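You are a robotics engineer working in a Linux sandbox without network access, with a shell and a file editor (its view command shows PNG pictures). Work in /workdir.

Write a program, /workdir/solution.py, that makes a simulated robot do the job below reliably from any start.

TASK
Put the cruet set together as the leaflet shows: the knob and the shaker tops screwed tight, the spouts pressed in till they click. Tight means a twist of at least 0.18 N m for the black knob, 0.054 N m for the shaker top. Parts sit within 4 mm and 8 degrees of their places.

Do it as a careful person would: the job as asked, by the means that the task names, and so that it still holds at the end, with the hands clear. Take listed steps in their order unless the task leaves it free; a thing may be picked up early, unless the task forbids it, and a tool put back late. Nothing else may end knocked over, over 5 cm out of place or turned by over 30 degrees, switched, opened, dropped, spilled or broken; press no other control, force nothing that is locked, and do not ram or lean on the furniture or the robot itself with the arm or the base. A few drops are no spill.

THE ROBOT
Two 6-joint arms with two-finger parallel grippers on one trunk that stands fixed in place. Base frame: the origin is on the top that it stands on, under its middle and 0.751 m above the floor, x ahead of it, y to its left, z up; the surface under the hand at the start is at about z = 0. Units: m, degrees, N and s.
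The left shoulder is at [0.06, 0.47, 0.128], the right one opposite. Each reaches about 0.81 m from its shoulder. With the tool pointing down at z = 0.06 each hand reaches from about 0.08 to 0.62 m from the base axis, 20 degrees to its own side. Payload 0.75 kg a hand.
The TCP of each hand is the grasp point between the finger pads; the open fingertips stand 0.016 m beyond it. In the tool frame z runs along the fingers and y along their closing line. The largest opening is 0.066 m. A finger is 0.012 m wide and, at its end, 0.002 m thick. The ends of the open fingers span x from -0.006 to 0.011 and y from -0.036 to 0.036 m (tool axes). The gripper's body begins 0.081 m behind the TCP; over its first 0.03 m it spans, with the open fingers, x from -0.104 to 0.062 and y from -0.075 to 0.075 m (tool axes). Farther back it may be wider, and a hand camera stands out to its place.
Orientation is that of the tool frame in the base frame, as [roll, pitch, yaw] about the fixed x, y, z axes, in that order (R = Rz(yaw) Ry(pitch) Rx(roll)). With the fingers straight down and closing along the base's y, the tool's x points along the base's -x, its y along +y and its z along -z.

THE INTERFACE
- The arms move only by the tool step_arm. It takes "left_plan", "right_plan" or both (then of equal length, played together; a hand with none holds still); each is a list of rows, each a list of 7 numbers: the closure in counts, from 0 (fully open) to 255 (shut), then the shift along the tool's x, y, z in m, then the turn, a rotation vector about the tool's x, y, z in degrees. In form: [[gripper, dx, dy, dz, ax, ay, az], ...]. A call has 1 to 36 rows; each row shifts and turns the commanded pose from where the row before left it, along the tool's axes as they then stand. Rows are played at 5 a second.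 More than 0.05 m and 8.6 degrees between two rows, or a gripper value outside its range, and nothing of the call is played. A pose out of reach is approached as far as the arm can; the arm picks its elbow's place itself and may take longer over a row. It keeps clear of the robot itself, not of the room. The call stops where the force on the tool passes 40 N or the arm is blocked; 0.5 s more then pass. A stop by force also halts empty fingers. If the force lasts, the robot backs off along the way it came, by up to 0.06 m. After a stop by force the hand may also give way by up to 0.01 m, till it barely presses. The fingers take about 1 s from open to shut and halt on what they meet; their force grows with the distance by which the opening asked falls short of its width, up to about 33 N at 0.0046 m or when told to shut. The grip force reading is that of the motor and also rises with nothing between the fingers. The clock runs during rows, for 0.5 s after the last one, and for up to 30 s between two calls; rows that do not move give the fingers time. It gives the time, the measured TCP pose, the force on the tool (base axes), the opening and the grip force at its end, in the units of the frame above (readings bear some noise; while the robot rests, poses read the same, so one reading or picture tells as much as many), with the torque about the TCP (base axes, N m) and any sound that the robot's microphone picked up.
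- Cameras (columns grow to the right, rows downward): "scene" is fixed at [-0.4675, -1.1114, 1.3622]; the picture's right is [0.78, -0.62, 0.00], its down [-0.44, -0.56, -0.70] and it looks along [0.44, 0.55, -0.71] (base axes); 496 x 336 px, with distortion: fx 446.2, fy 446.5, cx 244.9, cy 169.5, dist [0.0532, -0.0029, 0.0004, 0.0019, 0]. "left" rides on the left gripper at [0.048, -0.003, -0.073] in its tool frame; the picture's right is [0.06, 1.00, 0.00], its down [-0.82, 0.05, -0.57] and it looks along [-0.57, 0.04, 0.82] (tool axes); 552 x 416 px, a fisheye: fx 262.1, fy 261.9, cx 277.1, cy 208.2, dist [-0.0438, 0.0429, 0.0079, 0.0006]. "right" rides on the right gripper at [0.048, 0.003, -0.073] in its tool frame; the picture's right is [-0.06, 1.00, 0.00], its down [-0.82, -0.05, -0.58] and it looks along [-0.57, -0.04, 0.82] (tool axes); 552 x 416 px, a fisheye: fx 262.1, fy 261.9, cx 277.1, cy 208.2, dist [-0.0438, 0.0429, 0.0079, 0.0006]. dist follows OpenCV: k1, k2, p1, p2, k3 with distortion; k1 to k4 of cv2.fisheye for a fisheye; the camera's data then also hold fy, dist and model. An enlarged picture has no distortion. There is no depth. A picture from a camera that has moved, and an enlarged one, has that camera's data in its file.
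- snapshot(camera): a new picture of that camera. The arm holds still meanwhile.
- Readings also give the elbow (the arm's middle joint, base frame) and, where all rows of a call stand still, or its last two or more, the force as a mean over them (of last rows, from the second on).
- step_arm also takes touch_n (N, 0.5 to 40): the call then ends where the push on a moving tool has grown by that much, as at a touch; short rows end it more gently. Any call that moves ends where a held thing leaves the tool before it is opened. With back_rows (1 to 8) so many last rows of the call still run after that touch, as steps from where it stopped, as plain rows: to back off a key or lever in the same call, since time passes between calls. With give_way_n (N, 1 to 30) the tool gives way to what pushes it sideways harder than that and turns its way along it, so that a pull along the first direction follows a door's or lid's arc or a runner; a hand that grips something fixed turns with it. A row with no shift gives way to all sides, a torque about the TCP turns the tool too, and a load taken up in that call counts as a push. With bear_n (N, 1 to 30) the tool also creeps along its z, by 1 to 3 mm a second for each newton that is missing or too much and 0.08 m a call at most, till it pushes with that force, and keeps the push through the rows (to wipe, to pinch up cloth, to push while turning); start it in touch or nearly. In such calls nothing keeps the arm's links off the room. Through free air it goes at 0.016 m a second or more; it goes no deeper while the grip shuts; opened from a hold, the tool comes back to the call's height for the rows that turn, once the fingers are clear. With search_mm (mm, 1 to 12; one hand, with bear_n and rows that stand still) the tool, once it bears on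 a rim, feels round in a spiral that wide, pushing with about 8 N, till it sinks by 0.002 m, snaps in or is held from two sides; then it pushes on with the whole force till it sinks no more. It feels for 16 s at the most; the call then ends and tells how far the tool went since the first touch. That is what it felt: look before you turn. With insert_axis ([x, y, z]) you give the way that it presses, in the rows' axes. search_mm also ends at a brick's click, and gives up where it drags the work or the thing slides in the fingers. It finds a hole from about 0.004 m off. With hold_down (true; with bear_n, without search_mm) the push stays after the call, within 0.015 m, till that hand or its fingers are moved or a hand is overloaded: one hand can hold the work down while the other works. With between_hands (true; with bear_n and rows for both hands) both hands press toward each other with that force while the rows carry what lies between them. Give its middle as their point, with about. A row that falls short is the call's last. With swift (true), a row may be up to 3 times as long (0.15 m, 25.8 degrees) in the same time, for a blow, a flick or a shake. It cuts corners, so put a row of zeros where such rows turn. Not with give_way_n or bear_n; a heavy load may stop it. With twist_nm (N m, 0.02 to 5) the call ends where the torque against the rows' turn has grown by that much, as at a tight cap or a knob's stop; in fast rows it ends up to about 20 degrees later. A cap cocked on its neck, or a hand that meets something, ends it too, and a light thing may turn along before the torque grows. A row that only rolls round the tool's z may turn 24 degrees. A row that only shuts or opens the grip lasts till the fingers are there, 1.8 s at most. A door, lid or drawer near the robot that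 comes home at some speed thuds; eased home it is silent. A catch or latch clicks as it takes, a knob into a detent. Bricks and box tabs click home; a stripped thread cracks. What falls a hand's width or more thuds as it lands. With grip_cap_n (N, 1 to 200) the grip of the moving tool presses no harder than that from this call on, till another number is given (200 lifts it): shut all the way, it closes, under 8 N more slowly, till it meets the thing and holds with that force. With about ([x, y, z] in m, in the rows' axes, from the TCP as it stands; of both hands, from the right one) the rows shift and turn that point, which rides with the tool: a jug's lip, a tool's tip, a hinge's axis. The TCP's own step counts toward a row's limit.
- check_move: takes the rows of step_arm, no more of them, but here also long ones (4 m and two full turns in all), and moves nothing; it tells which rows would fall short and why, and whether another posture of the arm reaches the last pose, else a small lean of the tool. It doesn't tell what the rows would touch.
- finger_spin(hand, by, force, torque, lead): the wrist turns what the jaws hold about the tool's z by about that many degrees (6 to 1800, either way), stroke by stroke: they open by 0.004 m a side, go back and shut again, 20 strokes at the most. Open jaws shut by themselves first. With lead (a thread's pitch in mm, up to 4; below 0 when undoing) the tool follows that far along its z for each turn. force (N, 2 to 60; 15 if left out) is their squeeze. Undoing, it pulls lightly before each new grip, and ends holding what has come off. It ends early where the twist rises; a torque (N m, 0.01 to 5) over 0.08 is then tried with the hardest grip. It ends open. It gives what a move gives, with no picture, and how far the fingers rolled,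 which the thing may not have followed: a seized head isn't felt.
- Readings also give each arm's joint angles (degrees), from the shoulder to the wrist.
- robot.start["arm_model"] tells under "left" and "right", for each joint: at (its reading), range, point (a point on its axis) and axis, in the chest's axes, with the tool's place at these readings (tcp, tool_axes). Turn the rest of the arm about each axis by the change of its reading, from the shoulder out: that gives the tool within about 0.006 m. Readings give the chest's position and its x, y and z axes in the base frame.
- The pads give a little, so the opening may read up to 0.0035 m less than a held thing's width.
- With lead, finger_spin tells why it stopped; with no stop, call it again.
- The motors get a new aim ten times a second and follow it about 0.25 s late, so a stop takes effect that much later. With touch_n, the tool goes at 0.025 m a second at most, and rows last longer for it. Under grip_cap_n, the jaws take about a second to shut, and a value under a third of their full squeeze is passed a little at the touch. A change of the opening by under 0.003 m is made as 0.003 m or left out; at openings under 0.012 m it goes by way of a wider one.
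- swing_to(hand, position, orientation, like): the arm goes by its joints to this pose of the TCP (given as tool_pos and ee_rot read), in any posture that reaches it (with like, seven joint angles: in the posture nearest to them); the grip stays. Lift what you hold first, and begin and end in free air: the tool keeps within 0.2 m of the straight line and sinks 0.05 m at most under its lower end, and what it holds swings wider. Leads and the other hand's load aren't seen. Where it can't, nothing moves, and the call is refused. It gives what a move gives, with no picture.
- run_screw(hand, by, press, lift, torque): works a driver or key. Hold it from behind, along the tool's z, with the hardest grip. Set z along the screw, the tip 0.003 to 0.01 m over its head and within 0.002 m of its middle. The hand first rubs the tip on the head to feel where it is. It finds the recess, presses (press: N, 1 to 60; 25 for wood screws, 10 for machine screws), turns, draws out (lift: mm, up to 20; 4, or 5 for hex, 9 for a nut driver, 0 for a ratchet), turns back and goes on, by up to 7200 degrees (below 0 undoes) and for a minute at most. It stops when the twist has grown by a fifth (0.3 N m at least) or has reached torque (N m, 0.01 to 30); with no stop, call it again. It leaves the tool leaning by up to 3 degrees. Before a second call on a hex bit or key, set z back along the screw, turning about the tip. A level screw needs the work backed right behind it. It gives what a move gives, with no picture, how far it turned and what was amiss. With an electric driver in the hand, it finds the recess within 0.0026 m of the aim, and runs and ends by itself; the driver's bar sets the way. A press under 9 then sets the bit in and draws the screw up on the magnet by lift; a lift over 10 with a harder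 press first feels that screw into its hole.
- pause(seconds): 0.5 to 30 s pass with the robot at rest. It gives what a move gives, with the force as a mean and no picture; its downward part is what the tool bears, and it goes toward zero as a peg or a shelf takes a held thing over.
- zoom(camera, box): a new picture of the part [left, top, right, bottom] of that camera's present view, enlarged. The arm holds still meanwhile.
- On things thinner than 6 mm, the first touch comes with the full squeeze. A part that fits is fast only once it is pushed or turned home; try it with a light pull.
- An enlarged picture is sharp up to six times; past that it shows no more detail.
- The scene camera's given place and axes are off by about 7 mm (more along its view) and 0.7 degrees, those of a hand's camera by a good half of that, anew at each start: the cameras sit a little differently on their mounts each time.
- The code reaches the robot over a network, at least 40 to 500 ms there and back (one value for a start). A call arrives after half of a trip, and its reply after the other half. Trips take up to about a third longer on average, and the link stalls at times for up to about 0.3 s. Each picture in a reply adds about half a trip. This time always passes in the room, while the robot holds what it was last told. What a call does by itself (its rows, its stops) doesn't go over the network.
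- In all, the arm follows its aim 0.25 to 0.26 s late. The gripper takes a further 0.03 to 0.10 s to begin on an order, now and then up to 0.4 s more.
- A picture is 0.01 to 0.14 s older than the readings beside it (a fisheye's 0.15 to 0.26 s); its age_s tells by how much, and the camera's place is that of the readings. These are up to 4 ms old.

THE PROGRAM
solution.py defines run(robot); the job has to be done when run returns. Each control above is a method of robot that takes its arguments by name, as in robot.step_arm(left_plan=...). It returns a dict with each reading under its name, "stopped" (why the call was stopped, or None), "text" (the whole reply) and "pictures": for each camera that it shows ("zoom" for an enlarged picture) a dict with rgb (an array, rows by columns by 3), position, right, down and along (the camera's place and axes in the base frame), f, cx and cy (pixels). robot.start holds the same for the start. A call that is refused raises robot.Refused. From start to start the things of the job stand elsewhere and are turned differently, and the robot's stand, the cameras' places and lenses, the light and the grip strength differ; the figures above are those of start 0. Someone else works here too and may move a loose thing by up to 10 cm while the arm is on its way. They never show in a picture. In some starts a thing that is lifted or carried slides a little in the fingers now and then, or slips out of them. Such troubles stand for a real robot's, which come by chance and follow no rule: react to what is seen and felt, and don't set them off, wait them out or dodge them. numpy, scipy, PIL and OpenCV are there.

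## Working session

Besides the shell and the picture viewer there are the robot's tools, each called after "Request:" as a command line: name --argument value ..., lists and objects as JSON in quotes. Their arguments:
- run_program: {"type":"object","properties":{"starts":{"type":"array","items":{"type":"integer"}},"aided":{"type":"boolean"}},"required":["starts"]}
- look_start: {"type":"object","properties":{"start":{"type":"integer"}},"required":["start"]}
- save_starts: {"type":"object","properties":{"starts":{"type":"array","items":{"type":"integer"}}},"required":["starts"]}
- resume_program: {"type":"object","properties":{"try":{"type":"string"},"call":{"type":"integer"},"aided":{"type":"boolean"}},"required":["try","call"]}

Start 0 reads:
time_s: 0.0
left_tool_pos: [0.2854, 0.0367, 0.2636]
left_ee_rot: [179.2, -0.5, 179.6]
left_ft_force: [0.0, -0.8, 0.3]
left_ft_torque: [-0.02, 0.02, -0.03]
left_gripper_width: 0.066
left_finger_force: 0.0
left_joint angles: [62.5, 33.8, 0.0, 32.8, 0.1, 114.4, 62.1]
left_elbow: [0.16, 0.2781, 0.3441]
right_tool_pos: [0.3019, -0.2898, 0.3239]
right_ee_rot: [-179.5, -0.6, -179.9]
right_ft_force: [0.2, 0.8, 0.1]
right_ft_torque: [-0.05, 0.0, 0.01]
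right_gripper_width: 0.066
right_finger_force: 0.0
right_joint angles: [36.7, -7.8, 0.0, 80.3, -0.1, 108.3, 36.6]
right_elbow: [0.0751, -0.459, 0.4329]
chest position: [0.0, 0.0, 0.1279]
chest axes: [[1.0, 0.0, 0.0], [0.0, 1.0, 0.0], [0.0, 0.0, 1.0]]
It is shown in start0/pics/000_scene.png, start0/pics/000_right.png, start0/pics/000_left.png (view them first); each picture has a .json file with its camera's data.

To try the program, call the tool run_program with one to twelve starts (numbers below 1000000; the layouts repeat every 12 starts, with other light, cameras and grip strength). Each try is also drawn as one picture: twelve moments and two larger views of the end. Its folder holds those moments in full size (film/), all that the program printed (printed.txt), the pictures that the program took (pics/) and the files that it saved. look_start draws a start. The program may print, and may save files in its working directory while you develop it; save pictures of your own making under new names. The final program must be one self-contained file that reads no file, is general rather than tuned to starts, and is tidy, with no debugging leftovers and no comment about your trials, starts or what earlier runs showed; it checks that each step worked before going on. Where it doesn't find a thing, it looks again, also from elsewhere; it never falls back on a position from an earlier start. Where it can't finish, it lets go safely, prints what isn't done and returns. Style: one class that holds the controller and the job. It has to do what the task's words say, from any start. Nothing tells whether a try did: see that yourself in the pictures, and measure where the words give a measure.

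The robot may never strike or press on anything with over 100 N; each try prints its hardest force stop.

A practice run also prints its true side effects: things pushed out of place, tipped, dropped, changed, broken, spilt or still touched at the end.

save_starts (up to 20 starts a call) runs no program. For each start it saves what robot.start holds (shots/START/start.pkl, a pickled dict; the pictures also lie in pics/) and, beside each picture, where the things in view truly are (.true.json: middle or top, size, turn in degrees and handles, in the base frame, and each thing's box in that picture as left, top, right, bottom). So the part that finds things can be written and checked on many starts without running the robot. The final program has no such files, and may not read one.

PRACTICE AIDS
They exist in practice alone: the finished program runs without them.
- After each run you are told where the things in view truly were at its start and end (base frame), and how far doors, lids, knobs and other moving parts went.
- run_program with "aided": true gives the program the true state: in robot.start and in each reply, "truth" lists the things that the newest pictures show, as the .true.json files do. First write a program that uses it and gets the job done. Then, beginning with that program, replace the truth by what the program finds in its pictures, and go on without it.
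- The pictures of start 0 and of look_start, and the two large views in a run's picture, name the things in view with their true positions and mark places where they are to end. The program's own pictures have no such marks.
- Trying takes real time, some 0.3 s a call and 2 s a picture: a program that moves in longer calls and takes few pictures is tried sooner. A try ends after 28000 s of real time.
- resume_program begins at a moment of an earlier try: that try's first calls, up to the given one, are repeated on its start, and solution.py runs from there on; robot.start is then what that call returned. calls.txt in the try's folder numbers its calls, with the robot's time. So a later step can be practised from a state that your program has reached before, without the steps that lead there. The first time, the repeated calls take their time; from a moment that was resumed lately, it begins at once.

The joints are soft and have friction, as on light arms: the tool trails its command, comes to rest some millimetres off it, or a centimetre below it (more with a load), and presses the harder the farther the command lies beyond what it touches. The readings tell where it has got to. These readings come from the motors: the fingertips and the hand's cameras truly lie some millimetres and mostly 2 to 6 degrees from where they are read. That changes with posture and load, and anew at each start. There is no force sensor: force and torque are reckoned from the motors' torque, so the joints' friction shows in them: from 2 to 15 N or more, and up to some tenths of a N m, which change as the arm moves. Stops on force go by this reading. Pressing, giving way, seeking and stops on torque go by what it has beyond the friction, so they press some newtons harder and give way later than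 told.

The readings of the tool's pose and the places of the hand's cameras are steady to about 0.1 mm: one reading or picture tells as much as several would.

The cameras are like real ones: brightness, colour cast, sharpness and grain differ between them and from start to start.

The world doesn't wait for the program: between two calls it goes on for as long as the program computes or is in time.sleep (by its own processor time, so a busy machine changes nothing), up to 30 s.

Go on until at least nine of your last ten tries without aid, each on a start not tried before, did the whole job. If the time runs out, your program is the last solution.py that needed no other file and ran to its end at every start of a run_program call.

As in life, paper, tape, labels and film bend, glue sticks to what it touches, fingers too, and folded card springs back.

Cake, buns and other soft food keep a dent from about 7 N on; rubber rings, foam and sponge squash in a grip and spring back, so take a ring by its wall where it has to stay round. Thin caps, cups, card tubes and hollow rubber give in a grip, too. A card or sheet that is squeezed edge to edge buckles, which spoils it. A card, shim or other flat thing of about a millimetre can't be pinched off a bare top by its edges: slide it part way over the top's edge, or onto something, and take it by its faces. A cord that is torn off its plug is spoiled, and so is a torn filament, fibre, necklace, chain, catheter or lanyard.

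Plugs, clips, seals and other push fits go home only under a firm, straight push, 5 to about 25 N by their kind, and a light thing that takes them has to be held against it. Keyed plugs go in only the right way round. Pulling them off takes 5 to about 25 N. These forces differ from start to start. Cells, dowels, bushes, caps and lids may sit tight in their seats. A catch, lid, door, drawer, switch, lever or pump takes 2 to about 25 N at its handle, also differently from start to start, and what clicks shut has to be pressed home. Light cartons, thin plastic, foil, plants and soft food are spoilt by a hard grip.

```bash
cd /workdir; ls -laR . | head -50; for f in start0/pics/*.json; do echo $f; cat $f; echo; done; nproc; free -g; python3 -c "import sys, numpy, scipy, cv2; print(sys.version, numpy.__version__, scipy.__version__, cv2.__version__)"
```

```text
.:
total 16
drwxr-xr-x  4 agent agent 4096 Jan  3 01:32 .
drwxr-xr-x 22 root  root  4096 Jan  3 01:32 ..
drwxr-xr-x  2 agent agent 4096 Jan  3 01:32 pics
drwxr-xr-x  3 agent agent 4096 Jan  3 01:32 start0

./pics:
total 8
drwxr-xr-x 2 agent agent 4096 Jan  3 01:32 .
drwxr-xr-x 4 agent agent 4096 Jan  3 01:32 ..

./start0:
total 12
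drwxr-xr-x 3 agent agent 4096 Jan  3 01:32 .
drwxr-xr-x 4 agent agent 4096 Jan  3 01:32 ..
drwxr-xr-x 2 agent agent 4096 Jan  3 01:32 pics

./start0/pics:
total 992
drwxr-xr-x 2 agent agent   4096 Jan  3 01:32 .
drwxr-xr-x 3 agent agent   4096 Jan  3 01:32 ..
-rw-r--r-- 1 agent agent    273 Jan  1  1970 000_left.json
-rw-r--r-- 1 agent agent 311596 Jan  1  1970 000_left.png
-rw-r--r-- 1 agent agent    276 Jan  1  1970 000_right.json
-rw-r--r-- 1 agent agent 373153 Jan  1  1970 000_right.png
-rw-r--r-- 1 agent agent    278 Jan  1  1970 000_scene.json
-rw-r--r-- 1 agent agent 299635 Jan  1  1970 000_scene.png
start0/pics/000_left.json
{"position": [0.2376, 0.0334, 0.3384], "right": [-0.0536, 0.9985, 0.0152], "down": [0.8221, 0.0354, 0.5683], "along": [0.5669, 0.043, -0.8227], "f": 262.1, "cx": 277.1, "cy": 208.2, "fy": 261.9, "dist": [-0.0438, 0.0429, 0.0079, 0.0006], "model": "fisheye", "age_s": 0.239}
start0/pics/000_right.json
{"position": [0.2548, -0.2868, 0.397], "right": [0.0582, 0.9982, -0.0097], "down": [0.8225, -0.0424, 0.5671], "along": [0.5657, -0.0409, -0.8236], "f": 262.1, "cx": 277.1, "cy": 208.2, "fy": 261.9, "dist": [-0.0438, 0.0429, 0.0079, 0.0006], "model": "fisheye", "age_s": 0.185}
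start0/pics/000_scene.json
{"position": [-0.4675, -1.1114, 1.3622], "right": [0.7827, -0.6224, 0.0], "down": [-0.4417, -0.5554, -0.7046], "along": [0.4385, 0.5514, -0.7097], "f": 446.2, "cx": 244.9, "cy": 169.5, "fy": 446.5, "dist": [0.0532, -0.0029, 0.0004, 0.0019, 0], "model": "radial", "age_s": 0.038}
2
               total        used        free      shared  buff/cache   available
Mem:               3           0           3           0           0           3
Swap:              0           0           0
3.13.15 (main, Aug  5 2026, 12:25:43) [GCC 15.3.0] 2.3.5 1.16.1 4.12.0
```

View /workdir/start0/pics/000_scene.png

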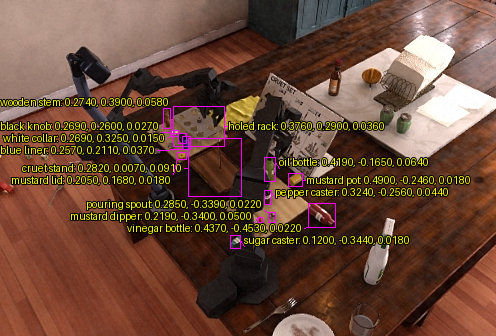

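View /workdir/start0/pics/000_right.png

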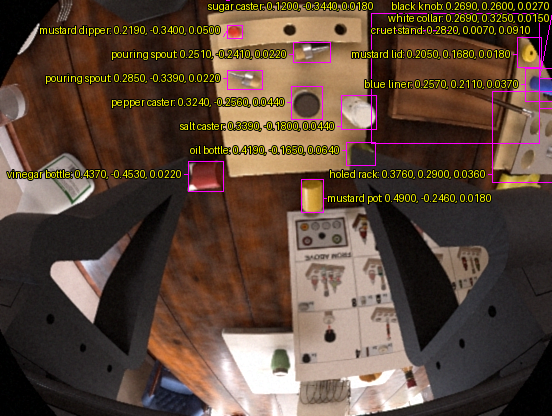

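View /workdir/start0/pics/000_left.png

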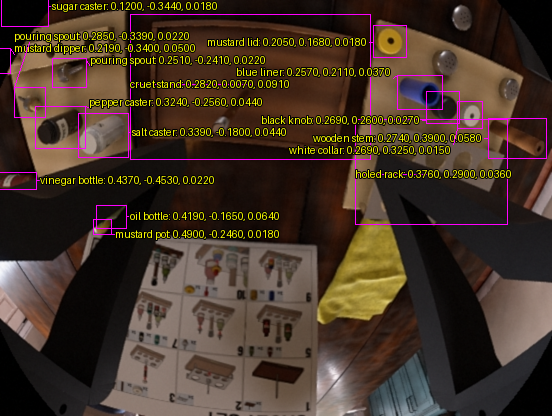

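Request:
save_starts --starts '[0,1,2,3,4,5,6,7,8,9,10,11]'

```text
shots/0: start.pkl, pics/000_scene.true.json, pics/000_right.true.json, pics/000_left.true.json
shots/1: start.pkl, pics/000_scene.true.json, pics/000_right.true.json, pics/000_left.true.json
shots/2: start.pkl, pics/000_scene.true.json, pics/000_right.true.json, pics/000_left.true.json
shots/3: start.pkl, pics/000_scene.true.json, pics/000_right.true.json, pics/000_left.true.json
shots/4: start.pkl, pics/000_scene.true.json, pics/000_right.true.json, pics/000_left.true.json
shots/5: start.pkl, pics/000_scene.true.json, pics/000_right.true.json, pics/000_left.true.json
shots/6: start.pkl, pics/000_scene.true.json, pics/000_right.true.json, pics/000_left.true.json
shots/7: start.pkl, pics/000_scene.true.json, pics/000_right.true.json, pics/000_left.true.json
shots/8: start.pkl, pics/000_scene.true.json, pics/000_right.true.json, pics/000_left.true.json
shots/9: start.pkl, pics/000_scene.true.json, pics/000_right.true.json, pics/000_left.true.json
shots/10: start.pkl, pics/000_scene.true.json, pics/000_right.true.json, pics/000_left.true.json
shots/11: start.pkl, pics/000_scene.true.json, pics/000_right.true.json, pics/000_left.true.json
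```

Request:
look_start --start 1

```text
time_s: 0.0
left_tool_pos: [0.2875, 0.0112, 0.2136]
left_ee_rot: [179.1, -0.4, 179.6]
left_ft_force: [0.0, 0.2, 0.0]
left_ft_torque: [0.0, -0.02, -0.01]
left_gripper_width: 0.066
left_finger_force: 0.1
left_joint angles: [63.6, 36.5, 0.0, 38.1, 0.0, 106.4, 63.1]
left_elbow: [0.1609, 0.2669, 0.3339]
right_tool_pos: [0.3178, -0.2712, 0.2548]
right_ee_rot: [-179.5, -0.6, -179.9]
right_ft_force: [0.5, 0.9, -0.7]
right_ft_torque: [0.0, 0.02, -0.01]
right_gripper_width: 0.066
right_finger_force: 0.0
right_joint angles: [37.6, -5.7, 0.0, 91.5, 0.0, 95.1, 37.5]
right_elbow: [0.0829, -0.4519, 0.4321]
chest position: [0.0002, 0.0, 0.1278]
chest axes: [[1.0, -0.0002, 0.0], [0.0002, 1.0, 0.0], [0.0, 0.0, 1.0]]
pictures: runs/002_start1/pics/000_scene.png, runs/002_start1/pics/000_right.png, runs/002_start1/pics/000_left.png
```

```bash
cd /workdir; ls -R shots/0 runs; python3 - <<'E'
import pickle, json
s=pickle.load(open('shots/0/start.pkl','rb'))
for k,v in s.items():
    if k!='pictures': print(k, v)
for k,v in s['pictures'].items():
    print(k,{a:(b if a!='rgb' else b.shape) for a,b in v.items()})
for c in ['scene','left','right']:
    print(open(f'shots/0/pics/000_{c}.true.json').read())
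E
```

```text
runs:
002_start1

runs/002_start1:
pics

runs/002_start1/pics:
000_left.json
000_left.png
000_right.json
000_right.png
000_scene.json
000_scene.png

shots/0:
pics
start.pkl

shots/0/pics:
000_left.json
000_left.png
000_left.true.json
000_right.json
000_right.png
000_right.true.json
000_scene.json
000_scene.png
000_scene.true.json
stopped None
text time_s: 0.0
left_tool_pos: [0.2854, 0.0367, 0.2636]
left_ee_rot: [179.2, -0.5, 179.6]
left_ft_force: [0.0, -0.8, 0.3]
left_ft_torque: [-0.02, 0.02, -0.03]
left_gripper_width: 0.066
left_finger_force: 0.0
left_joint angles: [62.5, 33.8, 0.0, 32.8, 0.1, 114.4, 62.1]
left_elbow: [0.16, 0.2781, 0.3441]
right_tool_pos: [0.3019, -0.2898, 0.3239]
right_ee_rot: [-179.5, -0.6, -179.9]
right_ft_force: [0.2, 0.8, 0.1]
right_ft_torque: [-0.05, 0.0, 0.01]
right_gripper_width: 0.066
right_finger_force: 0.0
right_joint angles: [36.7, -7.8, 0.0, 80.3, -0.1, 108.3, 36.6]
right_elbow: [0.0751, -0.459, 0.4329]
chest position: [0.0, 0.0, 0.1279]
chest axes: [[1.0, 0.0, 0.0], [0.0, 1.0, 0.0], [0.0, 0.0, 1.0]]
time_s 0.0
left_tool_pos [0.2854, 0.0367, 0.2636]
left_ee_rot [179.2, -0.5, 179.6]
left_ft_force [0.0, -0.8, 0.3]
left_ft_torque [-0.02, 0.02, -0.03]
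left_gripper_width 0.066
left_finger_force 0.0
left_joint angles [62.5, 33.8, 0.0, 32.8, 0.1, 114.4, 62.1]
left_elbow [0.16, 0.2781, 0.3441]
right_tool_pos [0.3019, -0.2898, 0.3239]
right_ee_rot [-179.5, -0.6, -179.9]
right_ft_force [0.2, 0.8, 0.1]
right_ft_torque [-0.05, 0.0, 0.01]
right_gripper_width 0.066
right_finger_force 0.0
right_joint angles [36.7, -7.8, 0.0, 80.3, -0.1, 108.3, 36.6]
right_elbow [0.0751, -0.459, 0.4329]
chest position [0.0, 0.0, 0.1279]
chest axes [[1.0, 0.0, 0.0], [0.0, 1.0, 0.0], [0.0, 0.0, 1.0]]
arm_model {'left': {'at': [62.47, 33.79, 0.0, 32.84, 0.12, 114.36, 62.11], 'range': [[-175.0, 175.0], [-104.0, 70.0], [0.0, 0.0], [2.0, 178.0], [-175.0, 175.0], [-105.0, 126.0], [-175.0, 175.0]], 'point': [[0.06, 0.47, -0.048], [0.06, 0.47, 0.0], [0.06, 0.47, 0.0], [0.16, 0.2782, 0.2163], [0.2448, 0.1154, 0.2956], [0.2873, 0.034, 0.3353], [0.2863, 0.0355, 0.2305]], 'axis': [[0.0, 0.0, -1.0], [0.8868, 0.4622, 0.0], [0.0, 0.0, 0.0], [0.8868, 0.4622, 0.0], [-0.4243, 0.814, -0.3967], [0.8872, 0.4614, -0.002], [0.0097, -0.0144, 0.9999]], 'slides': [False, False, False, False, False, False, False], 'tcp': [0.2854, 0.0368, 0.1356], 'tool_axes': [[-0.9999, 0.0063, 0.009], [0.0064, 0.9999, 0.0143], [-0.0089, 0.0144, -0.9999]]}, 'right': {'at': [36.71, -7.82, 0.0, 80.31, -0.06, 108.35, 36.56], 'range': [[-175.0, 175.0], [-104.0, 70.0], [0.0, 0.0], [2.0, 178.0], [-175.0, 175.0], [-105.0, 126.0], [-175.0, 175.0]], 'point': [[0.06, -0.47, -0.048], [0.06, -0.47, 0.0], [0.06, -0.47, 0.0], [0.0746, -0.4591, 0.3053], [0.2275, -0.3451, 0.3655], [0.3039, -0.2881, 0.3956], [0.3028, -0.2891, 0.2909]], 'axis': [[0.0, 0.0, 1.0], [-0.5977, 0.8017, 0.0], [0.0, 0.0, 0.0], [-0.5977, 0.8017, 0.0], [0.7646, 0.57, 0.3008], [-0.5975, 0.8019, -0.001], [-0.0111, -0.0096, -0.9999]], 'slides':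 [False, False, False, False, False, False, False], 'tcp': [0.3018, -0.29, 0.1959], 'tool_axes': [[-0.9999, -0.0013, 0.0103], [-0.0014, 1.0, -0.0096], [-0.0103, -0.0096, -0.9999]]}}
scene {'position': array([-0.4675, -1.1114,  1.3622]), 'right': array([ 0.7827, -0.6224,  0.    ]), 'down': array([-0.4417, -0.5554, -0.7046]), 'along': array([ 0.4385,  0.5514, -0.7097]), 'f': 446.2, 'cx': 244.9, 'cy': 169.5, 'fy': 446.5, 'dist': array([ 0.0532, -0.0029,  0.0004,  0.0019,  0.    ]), 'model': 'radial', 'age_s': 0.038, 'rgb': (336, 496, 3)}
right {'position': array([ 0.2548, -0.2868,  0.397 ]), 'right': array([ 0.0582,  0.9982, -0.0097]), 'down': array([ 0.8225, -0.0424,  0.5671]), 'along': array([ 0.5657, -0.0409, -0.8236]), 'f': 262.1, 'cx': 277.1, 'cy': 208.2, 'fy': 261.9, 'dist': array([-0.0438,  0.0429,  0.0079,  0.0006]), 'model': 'fisheye', 'age_s': 0.185, 'rgb': (416, 552, 3)}
left {'position': array([0.2376, 0.0334, 0.3384]), 'right': array([-0.0536,  0.9985,  0.0152]), 'down': array([0.8221, 0.0354, 0.5683]), 'along': array([ 0.5669,  0.043 , -0.8227]), 'f': 262.1, 'cx': 277.1, 'cy': 208.2, 'fy': 261.9, 'dist': array([-0.0438,  0.0429,  0.0079,  0.0006]), 'model': 'fisheye', 'age_s': 0.239, 'rgb': (416, 552, 3)}
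{"time_s": 0.0, "things": [{"name": "cruet stand", "centre": [0.282, 0.007, 0.091], "size": [0.24, 0.15, 0.182], "yaw": -92.0, "tilt": 0, "foot_top_z": [0.0, 0.182], "box": [188, 138, 241, 196]}, {"name": "holed rack", "centre": [0.376, 0.29, 0.036], "size": [0.224, 0.134, 0.052], "yaw": -90.0, "tilt": 0, "foot_top_z": [0.01, 0.062], "box": [173, 106, 224, 146]}, {"name": "wooden stem", "centre": [0.274, 0.39, 0.058], "size": [0.022, 0.021, 0.095], "yaw": -90.0, "tilt": 0, "foot_top_z": [0.01, 0.105], "box": [163, 108, 170, 128]}, {"name": "white collar", "centre": [0.269, 0.325, 0.015], "size": [0.032, 0.03, 0.01], "yaw": -90.0, "tilt": 0, "foot_top_z": [0.01, 0.02], "box": [171, 130, 178, 136]}, {"name": "oil bottle", "centre": [0.419, -0.165, 0.064], "size": [0.044, 0.044, 0.108], "yaw": 56.0, "tilt": 0, "foot_top_z": [0.01, 0.118], "box": [264, 157, 275, 181]}, {"name": "vinegar bottle", "centre": [0.437, -0.453, 0.022], "size": [0.044, 0.044, 0.108], "yaw": -177.0, "tilt": 90, "foot_top_z": [-0.004, 0.047], "box": [308, 203, 335, 227]}, {"name": "salt caster", "centre": [0.339, -0.18, 0.044], "size": [0.036, 0.036, 0.067], "yaw": -75.0, "tilt": 0, "foot_top_z": [0.01, 0.077]}, {"name": "pepper caster", "centre": [0.324, -0.256, 0.044], "size": [0.036, 0.036, 0.067], "yaw": 153.0, "tilt": 0, "foot_top_z": [0.01, 0.077], "box": [264, 190, 271, 204]}, {"name": "sugar caster", "centre": [0.12, -0.344, 0.018], "size": [0.036, 0.036, 0.067], "yaw": -87.0, "tilt": 90, "foot_top_z": [-0.003, 0.038], "box": [230, 235, 240, 248]}, {"name": "mustard pot", "centre": [0.49, -0.246, 0.018], "size": [0.036, 0.036, 0.046], "yaw": -88.0, "tilt": 90, "foot_top_z": [-0.006, 0.042], "box": [288, 173, 302, 186]}, {"name": "blue liner", "centre": [0.257, 0.211, 0.037], "size": [0.028, 0.028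, 0.054], "yaw": 113.0, "tilt": 0, "foot_top_z": [0.01, 0.064], "box": [182, 136, 190, 149]}, {"name": "mustard lid", "centre": [0.205, 0.168, 0.018], "size": [0.032, 0.03, 0.016], "yaw": -93.0, "tilt": 0, "foot_top_z": [0.01, 0.026], "box": [177, 152, 186, 159]}, {"name": "mustard dipper", "centre": [0.219, -0.34, 0.05], "size": [0.015, 0.015, 0.044], "yaw": -90.0, "tilt": 0, "foot_top_z": [0.028, 0.072], "box": [258, 217, 262, 222]}, {"name": "black knob", "centre": [0.269, 0.26, 0.027], "size": [0.034, 0.034, 0.034], "yaw": -90.0, "tilt": 0, "foot_top_z": [0.01, 0.044], "box": [178, 133, 186, 143]}, {"name": "pouring spout", "centre": [0.285, -0.339, 0.022], "size": [0.025, 0.025, 0.048], "yaw": -114.0, "tilt": 91, "foot_top_z": [0.009, 0.035], "box": [268, 212, 275, 222]}, {"name": "pouring spout", "centre": [0.251, -0.241, 0.022], "size": [0.025, 0.025, 0.048], "yaw": 102.0, "tilt": 91, "foot_top_z": [0.009, 0.035]}]}
{"time_s": 0.0, "things": [{"name": "cruet stand", "centre": [0.282, 0.007, 0.091], "size": [0.24, 0.15, 0.182], "yaw": -92.0, "tilt": 0, "foot_top_z": [0.0, 0.182], "box": [130, 14, 370, 159]}, {"name": "holed rack", "centre": [0.376, 0.29, 0.036], "size": [0.224, 0.134, 0.052], "yaw": -90.0, "tilt": 0, "foot_top_z": [0.01, 0.062], "box": [355, 119, 507, 224]}, {"name": "wooden stem", "centre": [0.274, 0.39, 0.058], "size": [0.022, 0.021, 0.095], "yaw": -90.0, "tilt": 0, "foot_top_z": [0.01, 0.105], "box": [488, 118, 546, 158]}, {"name": "white collar", "centre": [0.269, 0.325, 0.015], "size": [0.032, 0.03, 0.01], "yaw": -90.0, "tilt": 0, "foot_top_z": [0.01, 0.02], "box": [457, 101, 482, 128]}, {"name": "oil bottle", "centre": [0.419, -0.165, 0.064], "size": [0.044, 0.044, 0.108], "yaw": 56.0, "tilt": 0, "foot_top_z": [0.01, 0.118], "box": [96, 205,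 126, 228]}, {"name": "vinegar bottle", "centre": [0.437, -0.453, 0.022], "size": [0.044, 0.044, 0.108], "yaw": -177.0, "tilt": 90, "foot_top_z": [-0.004, 0.047], "box": [-5, 172, 36, 189]}, {"name": "salt caster", "centre": [0.339, -0.18, 0.044], "size": [0.036, 0.036, 0.067], "yaw": -75.0, "tilt": 0, "foot_top_z": [0.01, 0.077], "box": [78, 113, 128, 157]}, {"name": "pepper caster", "centre": [0.324, -0.256, 0.044], "size": [0.036, 0.036, 0.067], "yaw": 153.0, "tilt": 0, "foot_top_z": [0.01, 0.077], "box": [35, 106, 85, 148]}, {"name": "sugar caster", "centre": [0.12, -0.344, 0.018], "size": [0.036, 0.036, 0.067], "yaw": -87.0, "tilt": 90, "foot_top_z": [-0.003, 0.038], "box": [1, -38, 48, 26]}, {"name": "mustard pot", "centre": [0.49, -0.246, 0.018], "size": [0.036, 0.036, 0.046], "yaw": -88.0, "tilt": 90, "foot_top_z": [-0.006, 0.042], "box": [93, 219, 111, 234]}, {"name": "blue liner", "centre": [0.257, 0.211, 0.037], "size": [0.028, 0.028, 0.054], "yaw": 113.0, "tilt": 0, "foot_top_z": [0.01, 0.064], "box": [397, 75, 442, 109]}, {"name": "mustard lid", "centre": [0.205, 0.168, 0.018], "size": [0.032, 0.03, 0.016], "yaw": -93.0, "tilt": 0, "foot_top_z": [0.01, 0.026], "box": [373, 25, 406, 57]}, {"name": "mustard dipper", "centre": [0.219, -0.34, 0.05], "size": [0.015, 0.015, 0.044], "yaw": -90.0, "tilt": 0, "foot_top_z": [0.028, 0.072], "box": [-13, 48, 10, 73]}, {"name": "black knob", "centre": [0.269, 0.26, 0.027], "size": [0.034, 0.034, 0.034], "yaw": -90.0, "tilt": 0, "foot_top_z": [0.01, 0.044], "box": [426, 91, 459, 123]}, {"name": "pouring spout", "centre": [0.285, -0.339, 0.022], "size": [0.025, 0.025, 0.048], "yaw": -114.0, "tilt": 91, "foot_top_z": [0.009, 0.035], "box": [14, 87, 45, 117]}, {"name": "pouring spout", "centre": [0.251, -0.241, 0.022], "size":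 [0.025, 0.025, 0.048], "yaw": 102.0, "tilt": 91, "foot_top_z": [0.009, 0.035], "box": [52, 58, 86, 87]}]}
{"time_s": 0.0, "things": [{"name": "cruet stand", "centre": [0.282, 0.007, 0.091], "size": [0.24, 0.15, 0.182], "yaw": -92.0, "tilt": 0, "foot_top_z": [0.0, 0.182], "box": [371, 13, 539, 143]}, {"name": "holed rack", "centre": [0.376, 0.29, 0.036], "size": [0.224, 0.134, 0.052], "yaw": -90.0, "tilt": 0, "foot_top_z": [0.01, 0.062], "box": [492, 91, 584, 182]}, {"name": "wooden stem", "centre": [0.274, 0.39, 0.058], "size": [0.022, 0.021, 0.095], "yaw": -90.0, "tilt": 0, "foot_top_z": [0.01, 0.105]}, {"name": "white collar", "centre": [0.269, 0.325, 0.015], "size": [0.032, 0.03, 0.01], "yaw": -90.0, "tilt": 0, "foot_top_z": [0.01, 0.02], "box": [556, 84, 575, 108]}, {"name": "oil bottle", "centre": [0.419, -0.165, 0.064], "size": [0.044, 0.044, 0.108], "yaw": 56.0, "tilt": 0, "foot_top_z": [0.01, 0.118], "box": [346, 142, 375, 165]}, {"name": "vinegar bottle", "centre": [0.437, -0.453, 0.022], "size": [0.044, 0.044, 0.108], "yaw": -177.0, "tilt": 90, "foot_top_z": [-0.004, 0.047], "box": [188, 161, 223, 191]}, {"name": "salt caster", "centre": [0.339, -0.18, 0.044], "size": [0.036, 0.036, 0.067], "yaw": -75.0, "tilt": 0, "foot_top_z": [0.01, 0.077], "box": [341, 95, 376, 129]}, {"name": "pepper caster", "centre": [0.324, -0.256, 0.044], "size": [0.036, 0.036, 0.067], "yaw": 153.0, "tilt": 0, "foot_top_z": [0.01, 0.077], "box": [291, 86, 322, 119]}, {"name": "sugar caster", "centre": [0.12, -0.344, 0.018], "size": [0.036, 0.036, 0.067], "yaw": -87.0, "tilt": 90, "foot_top_z": [-0.003, 0.038], "box": [208, -57, 251, -3]}, {"name": "mustard pot", "centre": [0.49, -0.246, 0.018], "size": [0.036, 0.036, 0.046], "yaw": -88.0, "tilt": 90, "foot_top_z": [-0.006, 0.042], "box":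 [301, 179, 323, 212]}, {"name": "blue liner", "centre": [0.257, 0.211, 0.037], "size": [0.028, 0.028, 0.054], "yaw": 113.0, "tilt": 0, "foot_top_z": [0.01, 0.064], "box": [525, 68, 564, 101]}, {"name": "mustard lid", "centre": [0.205, 0.168, 0.018], "size": [0.032, 0.03, 0.016], "yaw": -93.0, "tilt": 0, "foot_top_z": [0.01, 0.026], "box": [517, 37, 541, 67]}, {"name": "mustard dipper", "centre": [0.219, -0.34, 0.05], "size": [0.015, 0.015, 0.044], "yaw": -90.0, "tilt": 0, "foot_top_z": [0.028, 0.072], "box": [227, 25, 242, 38]}, {"name": "black knob", "centre": [0.269, 0.26, 0.027], "size": [0.034, 0.034, 0.034], "yaw": -90.0, "tilt": 0, "foot_top_z": [0.01, 0.044], "box": [539, 78, 567, 108]}, {"name": "pouring spout", "centre": [0.285, -0.339, 0.022], "size": [0.025, 0.025, 0.048], "yaw": -114.0, "tilt": 91, "foot_top_z": [0.009, 0.035], "box": [227, 70, 262, 89]}, {"name": "pouring spout", "centre": [0.251, -0.241, 0.022], "size": [0.025, 0.025, 0.048], "yaw": 102.0, "tilt": 91, "foot_top_z": [0.009, 0.035], "box": [293, 42, 330, 62]}]}
```

```bash
cd /workdir; mkdir -p v; python3 - <<'E'
import pickle, json, cv2, numpy as np
for st in range(12):
    s=pickle.load(open(f'shots/{st}/start.pkl','rb'))
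    ims=[]
    for c in ['scene','right','left']:
        im=s['pictures'][c]['rgb'][:,:,::-1]
        cv2.imwrite(f'v/s{st}_{c}.png',cv2.resize(im,None,fx=2.5,fy=2.5,interpolation=cv2.INTER_CUBIC))
    th={}
    for c in ['scene','right','left']:
        for t in json.load(open(f'shots/{st}/pics/000_{c}.true.json'))['things']:
            th[(t['name'],tuple(t['centre']))]=t
    print('---',st, s['left_tool_pos'], s['right_tool_pos'])
    for k,t in th.items():
        print('  ',t['name'],t['centre'],t['size'],t['yaw'],t['tilt'],t['foot_top_z'], {k:v for k,v in t.items() if k not in('name','centre','size','yaw','tilt','foot_top_z','box')} or '')
E
```

```text
--- 0 [0.2854, 0.0367, 0.2636] [0.3019, -0.2898, 0.3239]
   cruet stand [0.282, 0.007, 0.091] [0.24, 0.15, 0.182] -92.0 0 [0.0, 0.182] 
   holed rack [0.376, 0.29, 0.036] [0.224, 0.134, 0.052] -90.0 0 [0.01, 0.062] 
   wooden stem [0.274, 0.39, 0.058] [0.022, 0.021, 0.095] -90.0 0 [0.01, 0.105] 
   white collar [0.269, 0.325, 0.015] [0.032, 0.03, 0.01] -90.0 0 [0.01, 0.02] 
   oil bottle [0.419, -0.165, 0.064] [0.044, 0.044, 0.108] 56.0 0 [0.01, 0.118] 
   vinegar bottle [0.437, -0.453, 0.022] [0.044, 0.044, 0.108] -177.0 90 [-0.004, 0.047] 
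   salt caster [0.339, -0.18, 0.044] [0.036, 0.036, 0.067] -75.0 0 [0.01, 0.077] 
   pepper caster [0.324, -0.256, 0.044] [0.036, 0.036, 0.067] 153.0 0 [0.01, 0.077] 
   sugar caster [0.12, -0.344, 0.018] [0.036, 0.036, 0.067] -87.0 90 [-0.003, 0.038] 
   mustard pot [0.49, -0.246, 0.018] [0.036, 0.036, 0.046] -88.0 90 [-0.006, 0.042] 
   blue liner [0.257, 0.211, 0.037] [0.028, 0.028, 0.054] 113.0 0 [0.01, 0.064] 
   mustard lid [0.205, 0.168, 0.018] [0.032, 0.03, 0.016] -93.0 0 [0.01, 0.026] 
   mustard dipper [0.219, -0.34, 0.05] [0.015, 0.015, 0.044] -90.0 0 [0.028, 0.072] 
   black knob [0.269, 0.26, 0.027] [0.034, 0.034, 0.034] -90.0 0 [0.01, 0.044] 
   pouring spout [0.285, -0.339, 0.022] [0.025, 0.025, 0.048] -114.0 91 [0.009, 0.035] 
   pouring spout [0.251, -0.241, 0.022] [0.025, 0.025, 0.048] 102.0 91 [0.009, 0.035] 
--- 1 [0.2875, 0.0112, 0.2136] [0.3178, -0.2712, 0.2548]
   cruet stand [0.335, -0.004, 0.091] [0.24, 0.15, 0.182] -163.0 0 [0.0, 0.182] 
   holed rack [0.376, 0.29, 0.036] [0.224, 0.134, 0.052] -90.0 0 [0.01, 0.062] 
   wooden stem [0.274, 0.39, 0.058] [0.022, 0.021, 0.095] -90.0 0 [0.01, 0.105] 
   white collar [0.269, 0.325, 0.015] [0.032, 0.03, 0.01] -90.0 0 [0.01, 0.02] 
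   oil bottle [0.353, -0.172, 0.064] [0.044, 0.044, 0.108] -134.0 0 [0.01, 0.118] 
   vinegar bottle [0.418, -0.348, 0.064] [0.044, 0.044, 0.108] 60.0 0 [0.01, 0.118] 
   salt caster [0.271, -0.201, 0.044] [0.036, 0.036, 0.067] 145.0 0 [0.01, 0.077] 
   pepper caster [0.309, -0.27, 0.044] [0.036, 0.036, 0.067] -90.0 0 [0.01, 0.077] 
   sugar caster [0.299, -0.336, 0.044] [0.036, 0.036, 0.067] -114.0 0 [0.01, 0.077] 
   mustard pot [0.365, -0.278, 0.033] [0.036, 0.036, 0.046] -49.0 0 [0.01, 0.056] 
   blue liner [0.256, 0.185, 0.037] [0.028, 0.028, 0.054] -23.0 0 [0.01, 0.064] 
   mustard lid [0.171, 0.198, 0.013] [0.032, 0.03, 0.016] -78.0 51 [-0.007, 0.033] 
   mustard dipper [0.219, -0.34, 0.05] [0.015, 0.015, 0.044] -90.0 0 [0.028, 0.072] 
   black knob [0.269, 0.26, 0.027] [0.034, 0.034, 0.034] -90.0 0 [0.01, 0.044] 
   pouring spout [0.177, -0.253, 0.022] [0.025, 0.025, 0.048] -141.0 91 [0.009, 0.035] 
   pouring spout [0.132, -0.282, 0.012] [0.025, 0.025, 0.048] 179.0 91 [-0.003, 0.027] 
--- 2 [0.3483, 0.0534, 0.2125] [0.3191, -0.2699, 0.2954]
   cruet stand [0.31, -0.005, 0.091] [0.24, 0.15, 0.182] -91.0 0 [0.0, 0.182] 
   holed rack [0.376, 0.29, 0.036] [0.224, 0.134, 0.052] -90.0 0 [0.01, 0.062] 
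   wooden stem [0.274, 0.39, 0.058] [0.022, 0.021, 0.095] -90.0 0 [0.01, 0.105] 
   white collar [0.269, 0.325, 0.015] [0.032, 0.03, 0.01] -90.0 0 [0.01, 0.02] 
   oil bottle [0.429, -0.174, 0.064] [0.044, 0.044, 0.108] -40.0 0 [0.01, 0.118] 
   vinegar bottle [0.374, -0.46, 0.022] [0.044, 0.044, 0.108] 4.0 90 [-0.008, 0.051] 
   salt caster [0.442, -0.348, 0.044] [0.036, 0.036, 0.067] 52.0 0 [0.01, 0.077] 
   pepper caster [0.309, -0.27, 0.044] [0.036, 0.036, 0.067] -90.0 0 [0.01, 0.077] 
   sugar caster [0.309, -0.345, 0.044] [0.036, 0.036, 0.067] -90.0 0 [0.01, 0.077] 
   mustard pot [0.343, -0.174, 0.033] [0.036, 0.036, 0.046] 115.0 0 [0.01, 0.056] 
   blue liner [0.245, 0.178, 0.037] [0.028, 0.028, 0.054] 74.0 0 [0.01, 0.064] 
   mustard lid [0.169, 0.148, 0.009] [0.032, 0.03, 0.016] 55.0 8 [-0.001, 0.02] 
   mustard dipper [0.219, -0.34, 0.05] [0.015, 0.015, 0.044] -90.0 0 [0.028, 0.072] 
   black knob [0.269, 0.26, 0.027] [0.034, 0.034, 0.034] -90.0 0 [0.01, 0.044] 
   pouring spout [0.257, -0.276, 0.022] [0.025, 0.025, 0.048] 69.0 91 [0.009, 0.035] 
   pouring spout [0.146, -0.35, 0.012] [0.025, 0.025, 0.048] 167.0 91 [-0.005, 0.03] 
--- 3 [0.35, 0.0402, 0.2133] [0.3712, -0.4077, 0.2947]
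   cruet stand [0.277, -0.002, 0.091] [0.24, 0.15, 0.182] -177.0 0 [0.0, 0.182] 
   holed rack [0.376, 0.29, 0.036] [0.224, 0.134, 0.052] -90.0 0 [0.01, 0.062] 
   wooden stem [0.274, 0.39, 0.058] [0.022, 0.021, 0.095] -90.0 0 [0.01, 0.105] 
   white collar [0.261, 0.338, 0.015] [0.032, 0.03, 0.01] 42.0 0 [0.01, 0.02] 
   oil bottle [0.344, -0.281, 0.064] [0.044, 0.044, 0.108] -106.0 0 [0.01, 0.118] 
   vinegar bottle [0.399, -0.345, 0.064] [0.044, 0.044, 0.108] -90.0 0 [0.01, 0.118] 
   salt caster [0.33, -0.18, 0.044] [0.036, 0.036, 0.067] -137.0 0 [0.01, 0.077] 
   pepper caster [0.432, -0.258, 0.044] [0.036, 0.036, 0.067] 62.0 0 [0.01, 0.077] 
   sugar caster [0.131, -0.326, 0.018] [0.036, 0.036, 0.067] -92.0 90 [-0.007, 0.042] 
   mustard pot [0.337, -0.36, 0.033] [0.036, 0.036, 0.046] -9.0 0 [0.01, 0.056] 
   blue liner [0.272, 0.204, 0.037] [0.028, 0.028, 0.054] -39.0 0 [0.01, 0.064] 
   mustard lid [0.21, 0.163, 0.018] [0.032, 0.03, 0.016] 120.0 0 [0.01, 0.026] 
   mustard dipper [0.219, -0.34, 0.05] [0.015, 0.015, 0.044] -90.0 0 [0.028, 0.072] 
   black knob [0.269, 0.26, 0.027] [0.034, 0.034, 0.034] -90.0 0 [0.01, 0.044] 
   pouring spout [0.169, -0.245, 0.013] [0.025, 0.025, 0.048] -130.0 87 [-0.003, 0.029] 
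   pouring spout [0.252, -0.21, 0.022] [0.025, 0.025, 0.048] 87.0 91 [0.009, 0.035] 
--- 4 [0.3431, 0.0788, 0.2136] [0.3508, -0.2253, 0.243]
   cruet stand [0.286, 0.013, 0.091] [0.24, 0.15, 0.182] 90.0 0 [0.0, 0.182] 
   holed rack [0.376, 0.29, 0.036] [0.224, 0.134, 0.052] -90.0 0 [0.01, 0.062] 
   wooden stem [0.274, 0.39, 0.058] [0.022, 0.021, 0.095] -90.0 0 [0.01, 0.105] 
   white collar [0.269, 0.325, 0.015] [0.032, 0.03, 0.01] -90.0 0 [0.01, 0.02] 
   oil bottle [0.416, -0.091, 0.022] [0.044, 0.044, 0.108] -179.0 90 [-0.004, 0.047] 
   vinegar bottle [0.39, -0.459, 0.022] [0.044, 0.044, 0.108] -2.0 90 [-0.004, 0.047] 
   salt caster [0.315, -0.171, 0.044] [0.036, 0.036, 0.067] -46.0 0 [0.01, 0.077] 
   pepper caster [0.309, -0.27, 0.044] [0.036, 0.036, 0.067] -90.0 0 [0.01, 0.077] 
   sugar caster [0.278, -0.352, 0.044] [0.036, 0.036, 0.067] 51.0 0 [0.01, 0.077] 
   mustard pot [0.337, -0.325, 0.033] [0.036, 0.036, 0.046] -178.0 0 [0.01, 0.056] 
   blue liner [0.25, 0.207, 0.037] [0.028, 0.028, 0.054] 77.0 0 [0.01, 0.064] 
   mustard lid [0.171, 0.145, 0.009] [0.032, 0.03, 0.016] 139.0 8 [-0.001, 0.019] 
   mustard dipper [0.219, -0.34, 0.05] [0.015, 0.015, 0.044] -90.0 0 [0.028, 0.072] 
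   black knob [0.269, 0.26, 0.027] [0.034, 0.034, 0.034] -90.0 0 [0.01, 0.044] 
   pouring spout [0.181, -0.246, 0.022] [0.025, 0.025, 0.048] 82.0 91 [0.009, 0.035] 
   pouring spout [0.117, -0.288, 0.012] [0.025, 0.025, 0.048] -179.0 92 [-0.006, 0.031] 
--- 5 [0.3471, 0.0586, 0.2131] [0.3383, -0.2447, 0.2535]
   cruet stand [0.227, -0.022, 0.091] [0.24, 0.15, 0.182] -169.0 0 [0.0, 0.182] 
   holed rack [0.376, 0.29, 0.036] [0.224, 0.134, 0.052] -90.0 0 [0.01, 0.062] 
   wooden stem [0.274, 0.39, 0.058] [0.022, 0.021, 0.095] -90.0 0 [0.01, 0.105] 
   white collar [0.237, 0.431, 0.012] [0.032, 0.03, 0.01] 90.0 31 [0.0, 0.025] 
   oil bottle [0.445, -0.17, 0.064] [0.044, 0.044, 0.108] 165.0 0 [0.01, 0.118] 
   vinegar bottle [0.533, -0.403, 0.022] [0.044, 0.044, 0.108] -117.0 90 [-0.004, 0.048] 
   salt caster [0.292, -0.195, 0.044] [0.036, 0.036, 0.067] -110.0 0 [0.01, 0.077] 
   pepper caster [0.309, -0.27, 0.044] [0.036, 0.036, 0.067] -90.0 0 [0.01, 0.077] 
   sugar caster [0.141, -0.275, 0.034] [0.036, 0.036, 0.067] -10.0 0 [0.0, 0.067] 
   mustard pot [0.369, -0.335, 0.033] [0.036, 0.036, 0.046] -15.0 0 [0.01, 0.056] 
   blue liner [0.211, 0.112, 0.014] [0.028, 0.028, 0.054] 0.0 90 [0.0, 0.028] 
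   mustard lid [0.192, 0.199, 0.018] [0.032, 0.03, 0.016] 73.0 0 [0.01, 0.026] 
   mustard dipper [0.219, -0.34, 0.05] [0.015, 0.015, 0.044] -90.0 0 [0.028, 0.072] 
   black knob [0.269, 0.26, 0.027] [0.034, 0.034, 0.034] -90.0 0 [0.01, 0.044] 
   pouring spout [0.264, -0.359, 0.022] [0.025, 0.025, 0.048] -16.0 91 [0.005, 0.04] 
   pouring spout [0.16, -0.345, 0.011] [0.025, 0.025, 0.048] 147.0 112 [-0.012, 0.034] 
--- 6 [0.2883, 0.0084, 0.2128] [0.3328, -0.31, 0.3098]
   cruet stand [0.309, 0.0, 0.091] [0.24, 0.15, 0.182] -90.0 0 [0.0, 0.182] 
   holed rack [0.376, 0.29, 0.036] [0.224, 0.134, 0.052] -90.0 0 [0.01, 0.062] 
   wooden stem [0.274, 0.39, 0.058] [0.022, 0.021, 0.095] -90.0 0 [0.01, 0.105] 
   white collar [0.258, 0.282, 0.015] [0.032, 0.03, 0.01] -91.0 0 [0.01, 0.02] 
   oil bottle [0.434, -0.208, 0.064] [0.044, 0.044, 0.108] 3.0 0 [0.01, 0.118] 
   vinegar bottle [0.437, -0.372, 0.064] [0.044, 0.044, 0.108] -140.0 0 [0.01, 0.118] 
   salt caster [0.287, -0.2, 0.044] [0.036, 0.036, 0.067] -105.0 0 [0.01, 0.077] 
   pepper caster [0.345, -0.254, 0.044] [0.036, 0.036, 0.067] 169.0 0 [0.01, 0.077] 
   sugar caster [0.303, -0.339, 0.044] [0.036, 0.036, 0.067] -94.0 0 [0.01, 0.077] 
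   mustard pot [0.399, -0.271, 0.033] [0.036, 0.036, 0.046] -94.0 0 [0.01, 0.056] 
   blue liner [0.274, 0.19, 0.037] [0.028, 0.028, 0.054] -90.0 0 [0.01, 0.064] 
   mustard lid [0.185, 0.204, 0.018] [0.032, 0.03, 0.016] -39.0 0 [0.01, 0.026] 
   mustard dipper [0.214, -0.327, 0.05] [0.015, 0.015, 0.044] -94.0 0 [0.028, 0.072] 
   black knob [0.173, 0.121, 0.017] [0.034, 0.034, 0.034] -8.0 90 [-0.006, 0.04] 
   pouring spout [0.136, -0.262, 0.012] [0.025, 0.025, 0.048] 11.0 91 [-0.006, 0.03] 
   pouring spout [0.249, -0.324, 0.022] [0.025, 0.025, 0.048] 76.0 91 [0.009, 0.035] 
--- 7 [0.2877, 0.0202, 0.2581] [0.318, -0.272, 0.2985]
   cruet stand [0.352, -0.019, 0.091] [0.24, 0.15, 0.182] -177.0 0 [0.0, 0.182] 
   holed rack [0.376, 0.29, 0.036] [0.224, 0.134, 0.052] -90.0 0 [0.01, 0.062] 
   wooden stem [0.274, 0.39, 0.058] [0.022, 0.021, 0.095] -90.0 0 [0.01, 0.105] 
   white collar [0.28, 0.316, 0.015] [0.032, 0.03, 0.01] -1.0 0 [0.01, 0.02] 
   oil bottle [0.43, -0.182, 0.064] [0.044, 0.044, 0.108] -113.0 0 [0.01, 0.118] 
   vinegar bottle [0.343, -0.459, 0.022] [0.044, 0.044, 0.108] -4.0 90 [-0.004, 0.047] 
   salt caster [0.422, -0.32, 0.044] [0.036, 0.036, 0.067] 110.0 0 [0.01, 0.077] 
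   pepper caster [0.303, -0.258, 0.044] [0.036, 0.036, 0.067] -88.0 0 [0.01, 0.077] 
   sugar caster [0.271, -0.325, 0.044] [0.036, 0.036, 0.067] -63.0 0 [0.01, 0.077] 
   mustard pot [0.425, -0.256, 0.033] [0.036, 0.036, 0.046] -171.0 0 [0.01, 0.056] 
   blue liner [0.274, 0.19, 0.037] [0.028, 0.028, 0.054] -90.0 0 [0.01, 0.064] 
   mustard lid [0.18, 0.187, 0.018] [0.032, 0.03, 0.016] -71.0 0 [0.01, 0.026] 
   mustard dipper [0.219, -0.34, 0.05] [0.015, 0.015, 0.044] -90.0 0 [0.028, 0.072] 
   black knob [0.269, 0.26, 0.027] [0.034, 0.034, 0.034] -90.0 0 [0.01, 0.044] 
   pouring spout [0.219, -0.2, 0.038] [0.025, 0.025, 0.048] -90.0 0 [0.014, 0.062] 
   pouring spout [0.161, -0.247, 0.016] [0.025, 0.025, 0.048] -90.0 64 [-0.009, 0.042] 
--- 8 [0.3481, 0.0512, 0.2135] [0.3436, -0.2368, 0.2518]
   cruet stand [0.325, -0.028, 0.091] [0.24, 0.15, 0.182] 3.0 0 [0.0, 0.182] 
   holed rack [0.376, 0.29, 0.036] [0.224, 0.134, 0.052] -90.0 0 [0.01, 0.062] 
   wooden stem [0.274, 0.39, 0.058] [0.022, 0.021, 0.095] -90.0 0 [0.01, 0.105] 
   white collar [0.269, 0.325, 0.015] [0.032, 0.03, 0.01] -90.0 0 [0.01, 0.02] 
   oil bottle [0.437, -0.18, 0.064] [0.044, 0.044, 0.108] -179.0 0 [0.01, 0.118] 
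   vinegar bottle [0.427, -0.347, 0.064] [0.044, 0.044, 0.108] 121.0 0 [0.01, 0.118] 
   salt caster [0.336, -0.126, 0.03] [0.036, 0.036, 0.067] 169.0 65 [-0.006, 0.066] 
   pepper caster [0.323, -0.259, 0.044] [0.036, 0.036, 0.067] -37.0 0 [0.01, 0.077] 
   sugar caster [0.315, -0.316, 0.044] [0.036, 0.036, 0.067] -92.0 0 [0.01, 0.077] 
   mustard pot [0.399, -0.27, 0.033] [0.036, 0.036, 0.046] -90.0 0 [0.01, 0.056] 
   blue liner [0.234, 0.169, 0.037] [0.028, 0.028, 0.054] 18.0 0 [0.01, 0.064] 
   mustard lid [0.187, 0.157, 0.018] [0.032, 0.03, 0.016] 178.0 0 [0.01, 0.026] 
   mustard dipper [0.219, -0.34, 0.05] [0.015, 0.015, 0.044] -90.0 0 [0.028, 0.072] 
   black knob [0.269, 0.26, 0.027] [0.034, 0.034, 0.034] -90.0 0 [0.01, 0.044] 
   pouring spout [0.257, -0.267, 0.022] [0.025, 0.025, 0.048] 108.0 91 [0.009, 0.035] 
   pouring spout [0.182, -0.286, 0.022] [0.025, 0.025, 0.048] -110.0 91 [0.009, 0.035] 
--- 9 [0.2876, 0.0189, 0.2132] [0.2943, -0.1958, 0.296]
   cruet stand [0.335, 0.006, 0.091] [0.24, 0.15, 0.182] 167.0 0 [0.0, 0.182] 
   holed rack [0.376, 0.29, 0.036] [0.224, 0.134, 0.052] -90.0 0 [0.01, 0.062] 
   wooden stem [0.274, 0.39, 0.058] [0.022, 0.021, 0.095] -90.0 0 [0.01, 0.105] 
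   white collar [0.269, 0.325, 0.015] [0.032, 0.03, 0.01] -90.0 0 [0.01, 0.02] 
   oil bottle [0.396, -0.234, 0.064] [0.044, 0.044, 0.108] -36.0 0 [0.01, 0.118] 
   vinegar bottle [0.425, -0.309, 0.064] [0.044, 0.044, 0.108] 22.0 0 [0.01, 0.118] 
   salt caster [0.298, -0.438, 0.018] [0.036, 0.036, 0.067] -1.0 90 [-0.003, 0.038] 
   pepper caster [0.399, -0.384, 0.044] [0.036, 0.036, 0.067] 30.0 0 [0.01, 0.077] 
   sugar caster [0.304, -0.303, 0.044] [0.036, 0.036, 0.067] 95.0 0 [0.01, 0.077] 
   mustard pot [0.464, -0.143, 0.027] [0.036, 0.036, 0.046] 25.0 21 [-0.002, 0.056] 
   blue liner [0.233, 0.183, 0.037] [0.028, 0.028, 0.054] 18.0 0 [0.01, 0.064] 
   mustard lid [0.17, 0.205, 0.013] [0.032, 0.03, 0.016] 52.0 50 [-0.009, 0.035] 
   mustard dipper [0.219, -0.34, 0.05] [0.015, 0.015, 0.044] -90.0 0 [0.028, 0.072] 
   black knob [0.269, 0.26, 0.027] [0.034, 0.034, 0.034] -90.0 0 [0.01, 0.044] 
   pouring spout [0.265, -0.212, 0.022] [0.025, 0.025, 0.048] 29.0 92 [0.004, 0.04] 
   pouring spout [0.171, -0.339, 0.013] [0.025, 0.025, 0.048] -139.0 86 [-0.001, 0.028] 
--- 10 [0.2876, 0.0032, 0.2133] [0.2792, -0.2169, 0.3174]
   cruet stand [0.253, -0.004, 0.091] [0.24, 0.15, 0.182] 155.0 0 [0.0, 0.182] 
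   holed rack [0.376, 0.29, 0.036] [0.224, 0.134, 0.052] -90.0 0 [0.01, 0.062] 
   wooden stem [0.274, 0.39, 0.058] [0.022, 0.021, 0.095] -90.0 0 [0.01, 0.105] 
   white collar [0.269, 0.325, 0.015] [0.032, 0.03, 0.01] -90.0 0 [0.01, 0.02] 
   oil bottle [0.38, -0.264, 0.064] [0.044, 0.044, 0.108] 164.0 0 [0.01, 0.118] 
   vinegar bottle [0.354, -0.171, 0.064] [0.044, 0.044, 0.108] 94.0 0 [0.01, 0.118] 
   salt caster [0.499, -0.172, 0.018] [0.036, 0.036, 0.067] -92.0 90 [-0.004, 0.04] 
   pepper caster [0.321, -0.283, 0.044] [0.036, 0.036, 0.067] -175.0 0 [0.01, 0.077] 
   sugar caster [0.309, -0.345, 0.044] [0.036, 0.036, 0.067] -90.0 0 [0.01, 0.077] 
   mustard pot [0.495, -0.289, 0.018] [0.036, 0.036, 0.046] 84.0 90 [-0.003, 0.039] 
   blue liner [0.274, 0.19, 0.037] [0.028, 0.028, 0.054] -90.0 0 [0.01, 0.064] 
   mustard lid [0.209, 0.19, 0.018] [0.032, 0.03, 0.016] -90.0 0 [0.01, 0.026] 
   mustard dipper [0.219, -0.34, 0.05] [0.015, 0.015, 0.044] -90.0 0 [0.028, 0.072] 
   black knob [0.269, 0.26, 0.027] [0.034, 0.034, 0.034] -90.0 0 [0.01, 0.044] 
   pouring spout [0.261, -0.289, 0.022] [0.025, 0.025, 0.048] 164.0 91 [0.009, 0.035] 
   pouring spout [0.122, -0.289, 0.012] [0.025, 0.025, 0.048] -54.0 92 [-0.003, 0.027] 
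--- 11 [0.3512, 0.0315, 0.2137] [0.2805, -0.2142, 0.3079]
   cruet stand [0.225, 0.011, 0.091] [0.24, 0.15, 0.182] 20.0 0 [0.0, 0.182] 
   holed rack [0.376, 0.29, 0.036] [0.224, 0.134, 0.052] -90.0 0 [0.01, 0.062] 
   wooden stem [0.274, 0.39, 0.058] [0.022, 0.021, 0.095] -90.0 0 [0.01, 0.105] 
   white collar [0.269, 0.325, 0.015] [0.032, 0.03, 0.01] -90.0 0 [0.01, 0.02] 
   oil bottle [0.399, -0.195, 0.064] [0.044, 0.044, 0.108] -90.0 0 [0.01, 0.118] 
   vinegar bottle [0.38, -0.363, 0.064] [0.044, 0.044, 0.108] 177.0 0 [0.01, 0.118] 
   salt caster [0.316, -0.159, 0.044] [0.036, 0.036, 0.067] -160.0 0 [0.01, 0.077] 
   pepper caster [0.335, -0.227, 0.044] [0.036, 0.036, 0.067] -75.0 0 [0.01, 0.077] 
   sugar caster [0.283, -0.326, 0.044] [0.036, 0.036, 0.067] -7.0 0 [0.01, 0.077] 
   mustard pot [0.398, -0.248, 0.033] [0.036, 0.036, 0.046] 90.0 0 [0.01, 0.056] 
   blue liner [0.413, 0.107, 0.014] [0.028, 0.028, 0.054] 179.0 90 [-0.004, 0.031] 
   mustard lid [0.169, 0.165, 0.012] [0.032, 0.03, 0.016] 59.0 37 [-0.007, 0.032] 
   mustard dipper [0.219, -0.34, 0.05] [0.015, 0.015, 0.044] -90.0 0 [0.028, 0.072] 
   black knob [0.258, 0.235, 0.027] [0.034, 0.034, 0.034] 74.0 0 [0.01, 0.044] 
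   pouring spout [0.148, -0.219, 0.012] [0.025, 0.025, 0.048] 122.0 92 [-0.006, 0.03] 
   pouring spout [0.157, -0.323, 0.012] [0.025, 0.025, 0.048] -147.0 91 [-0.005, 0.029] 
```

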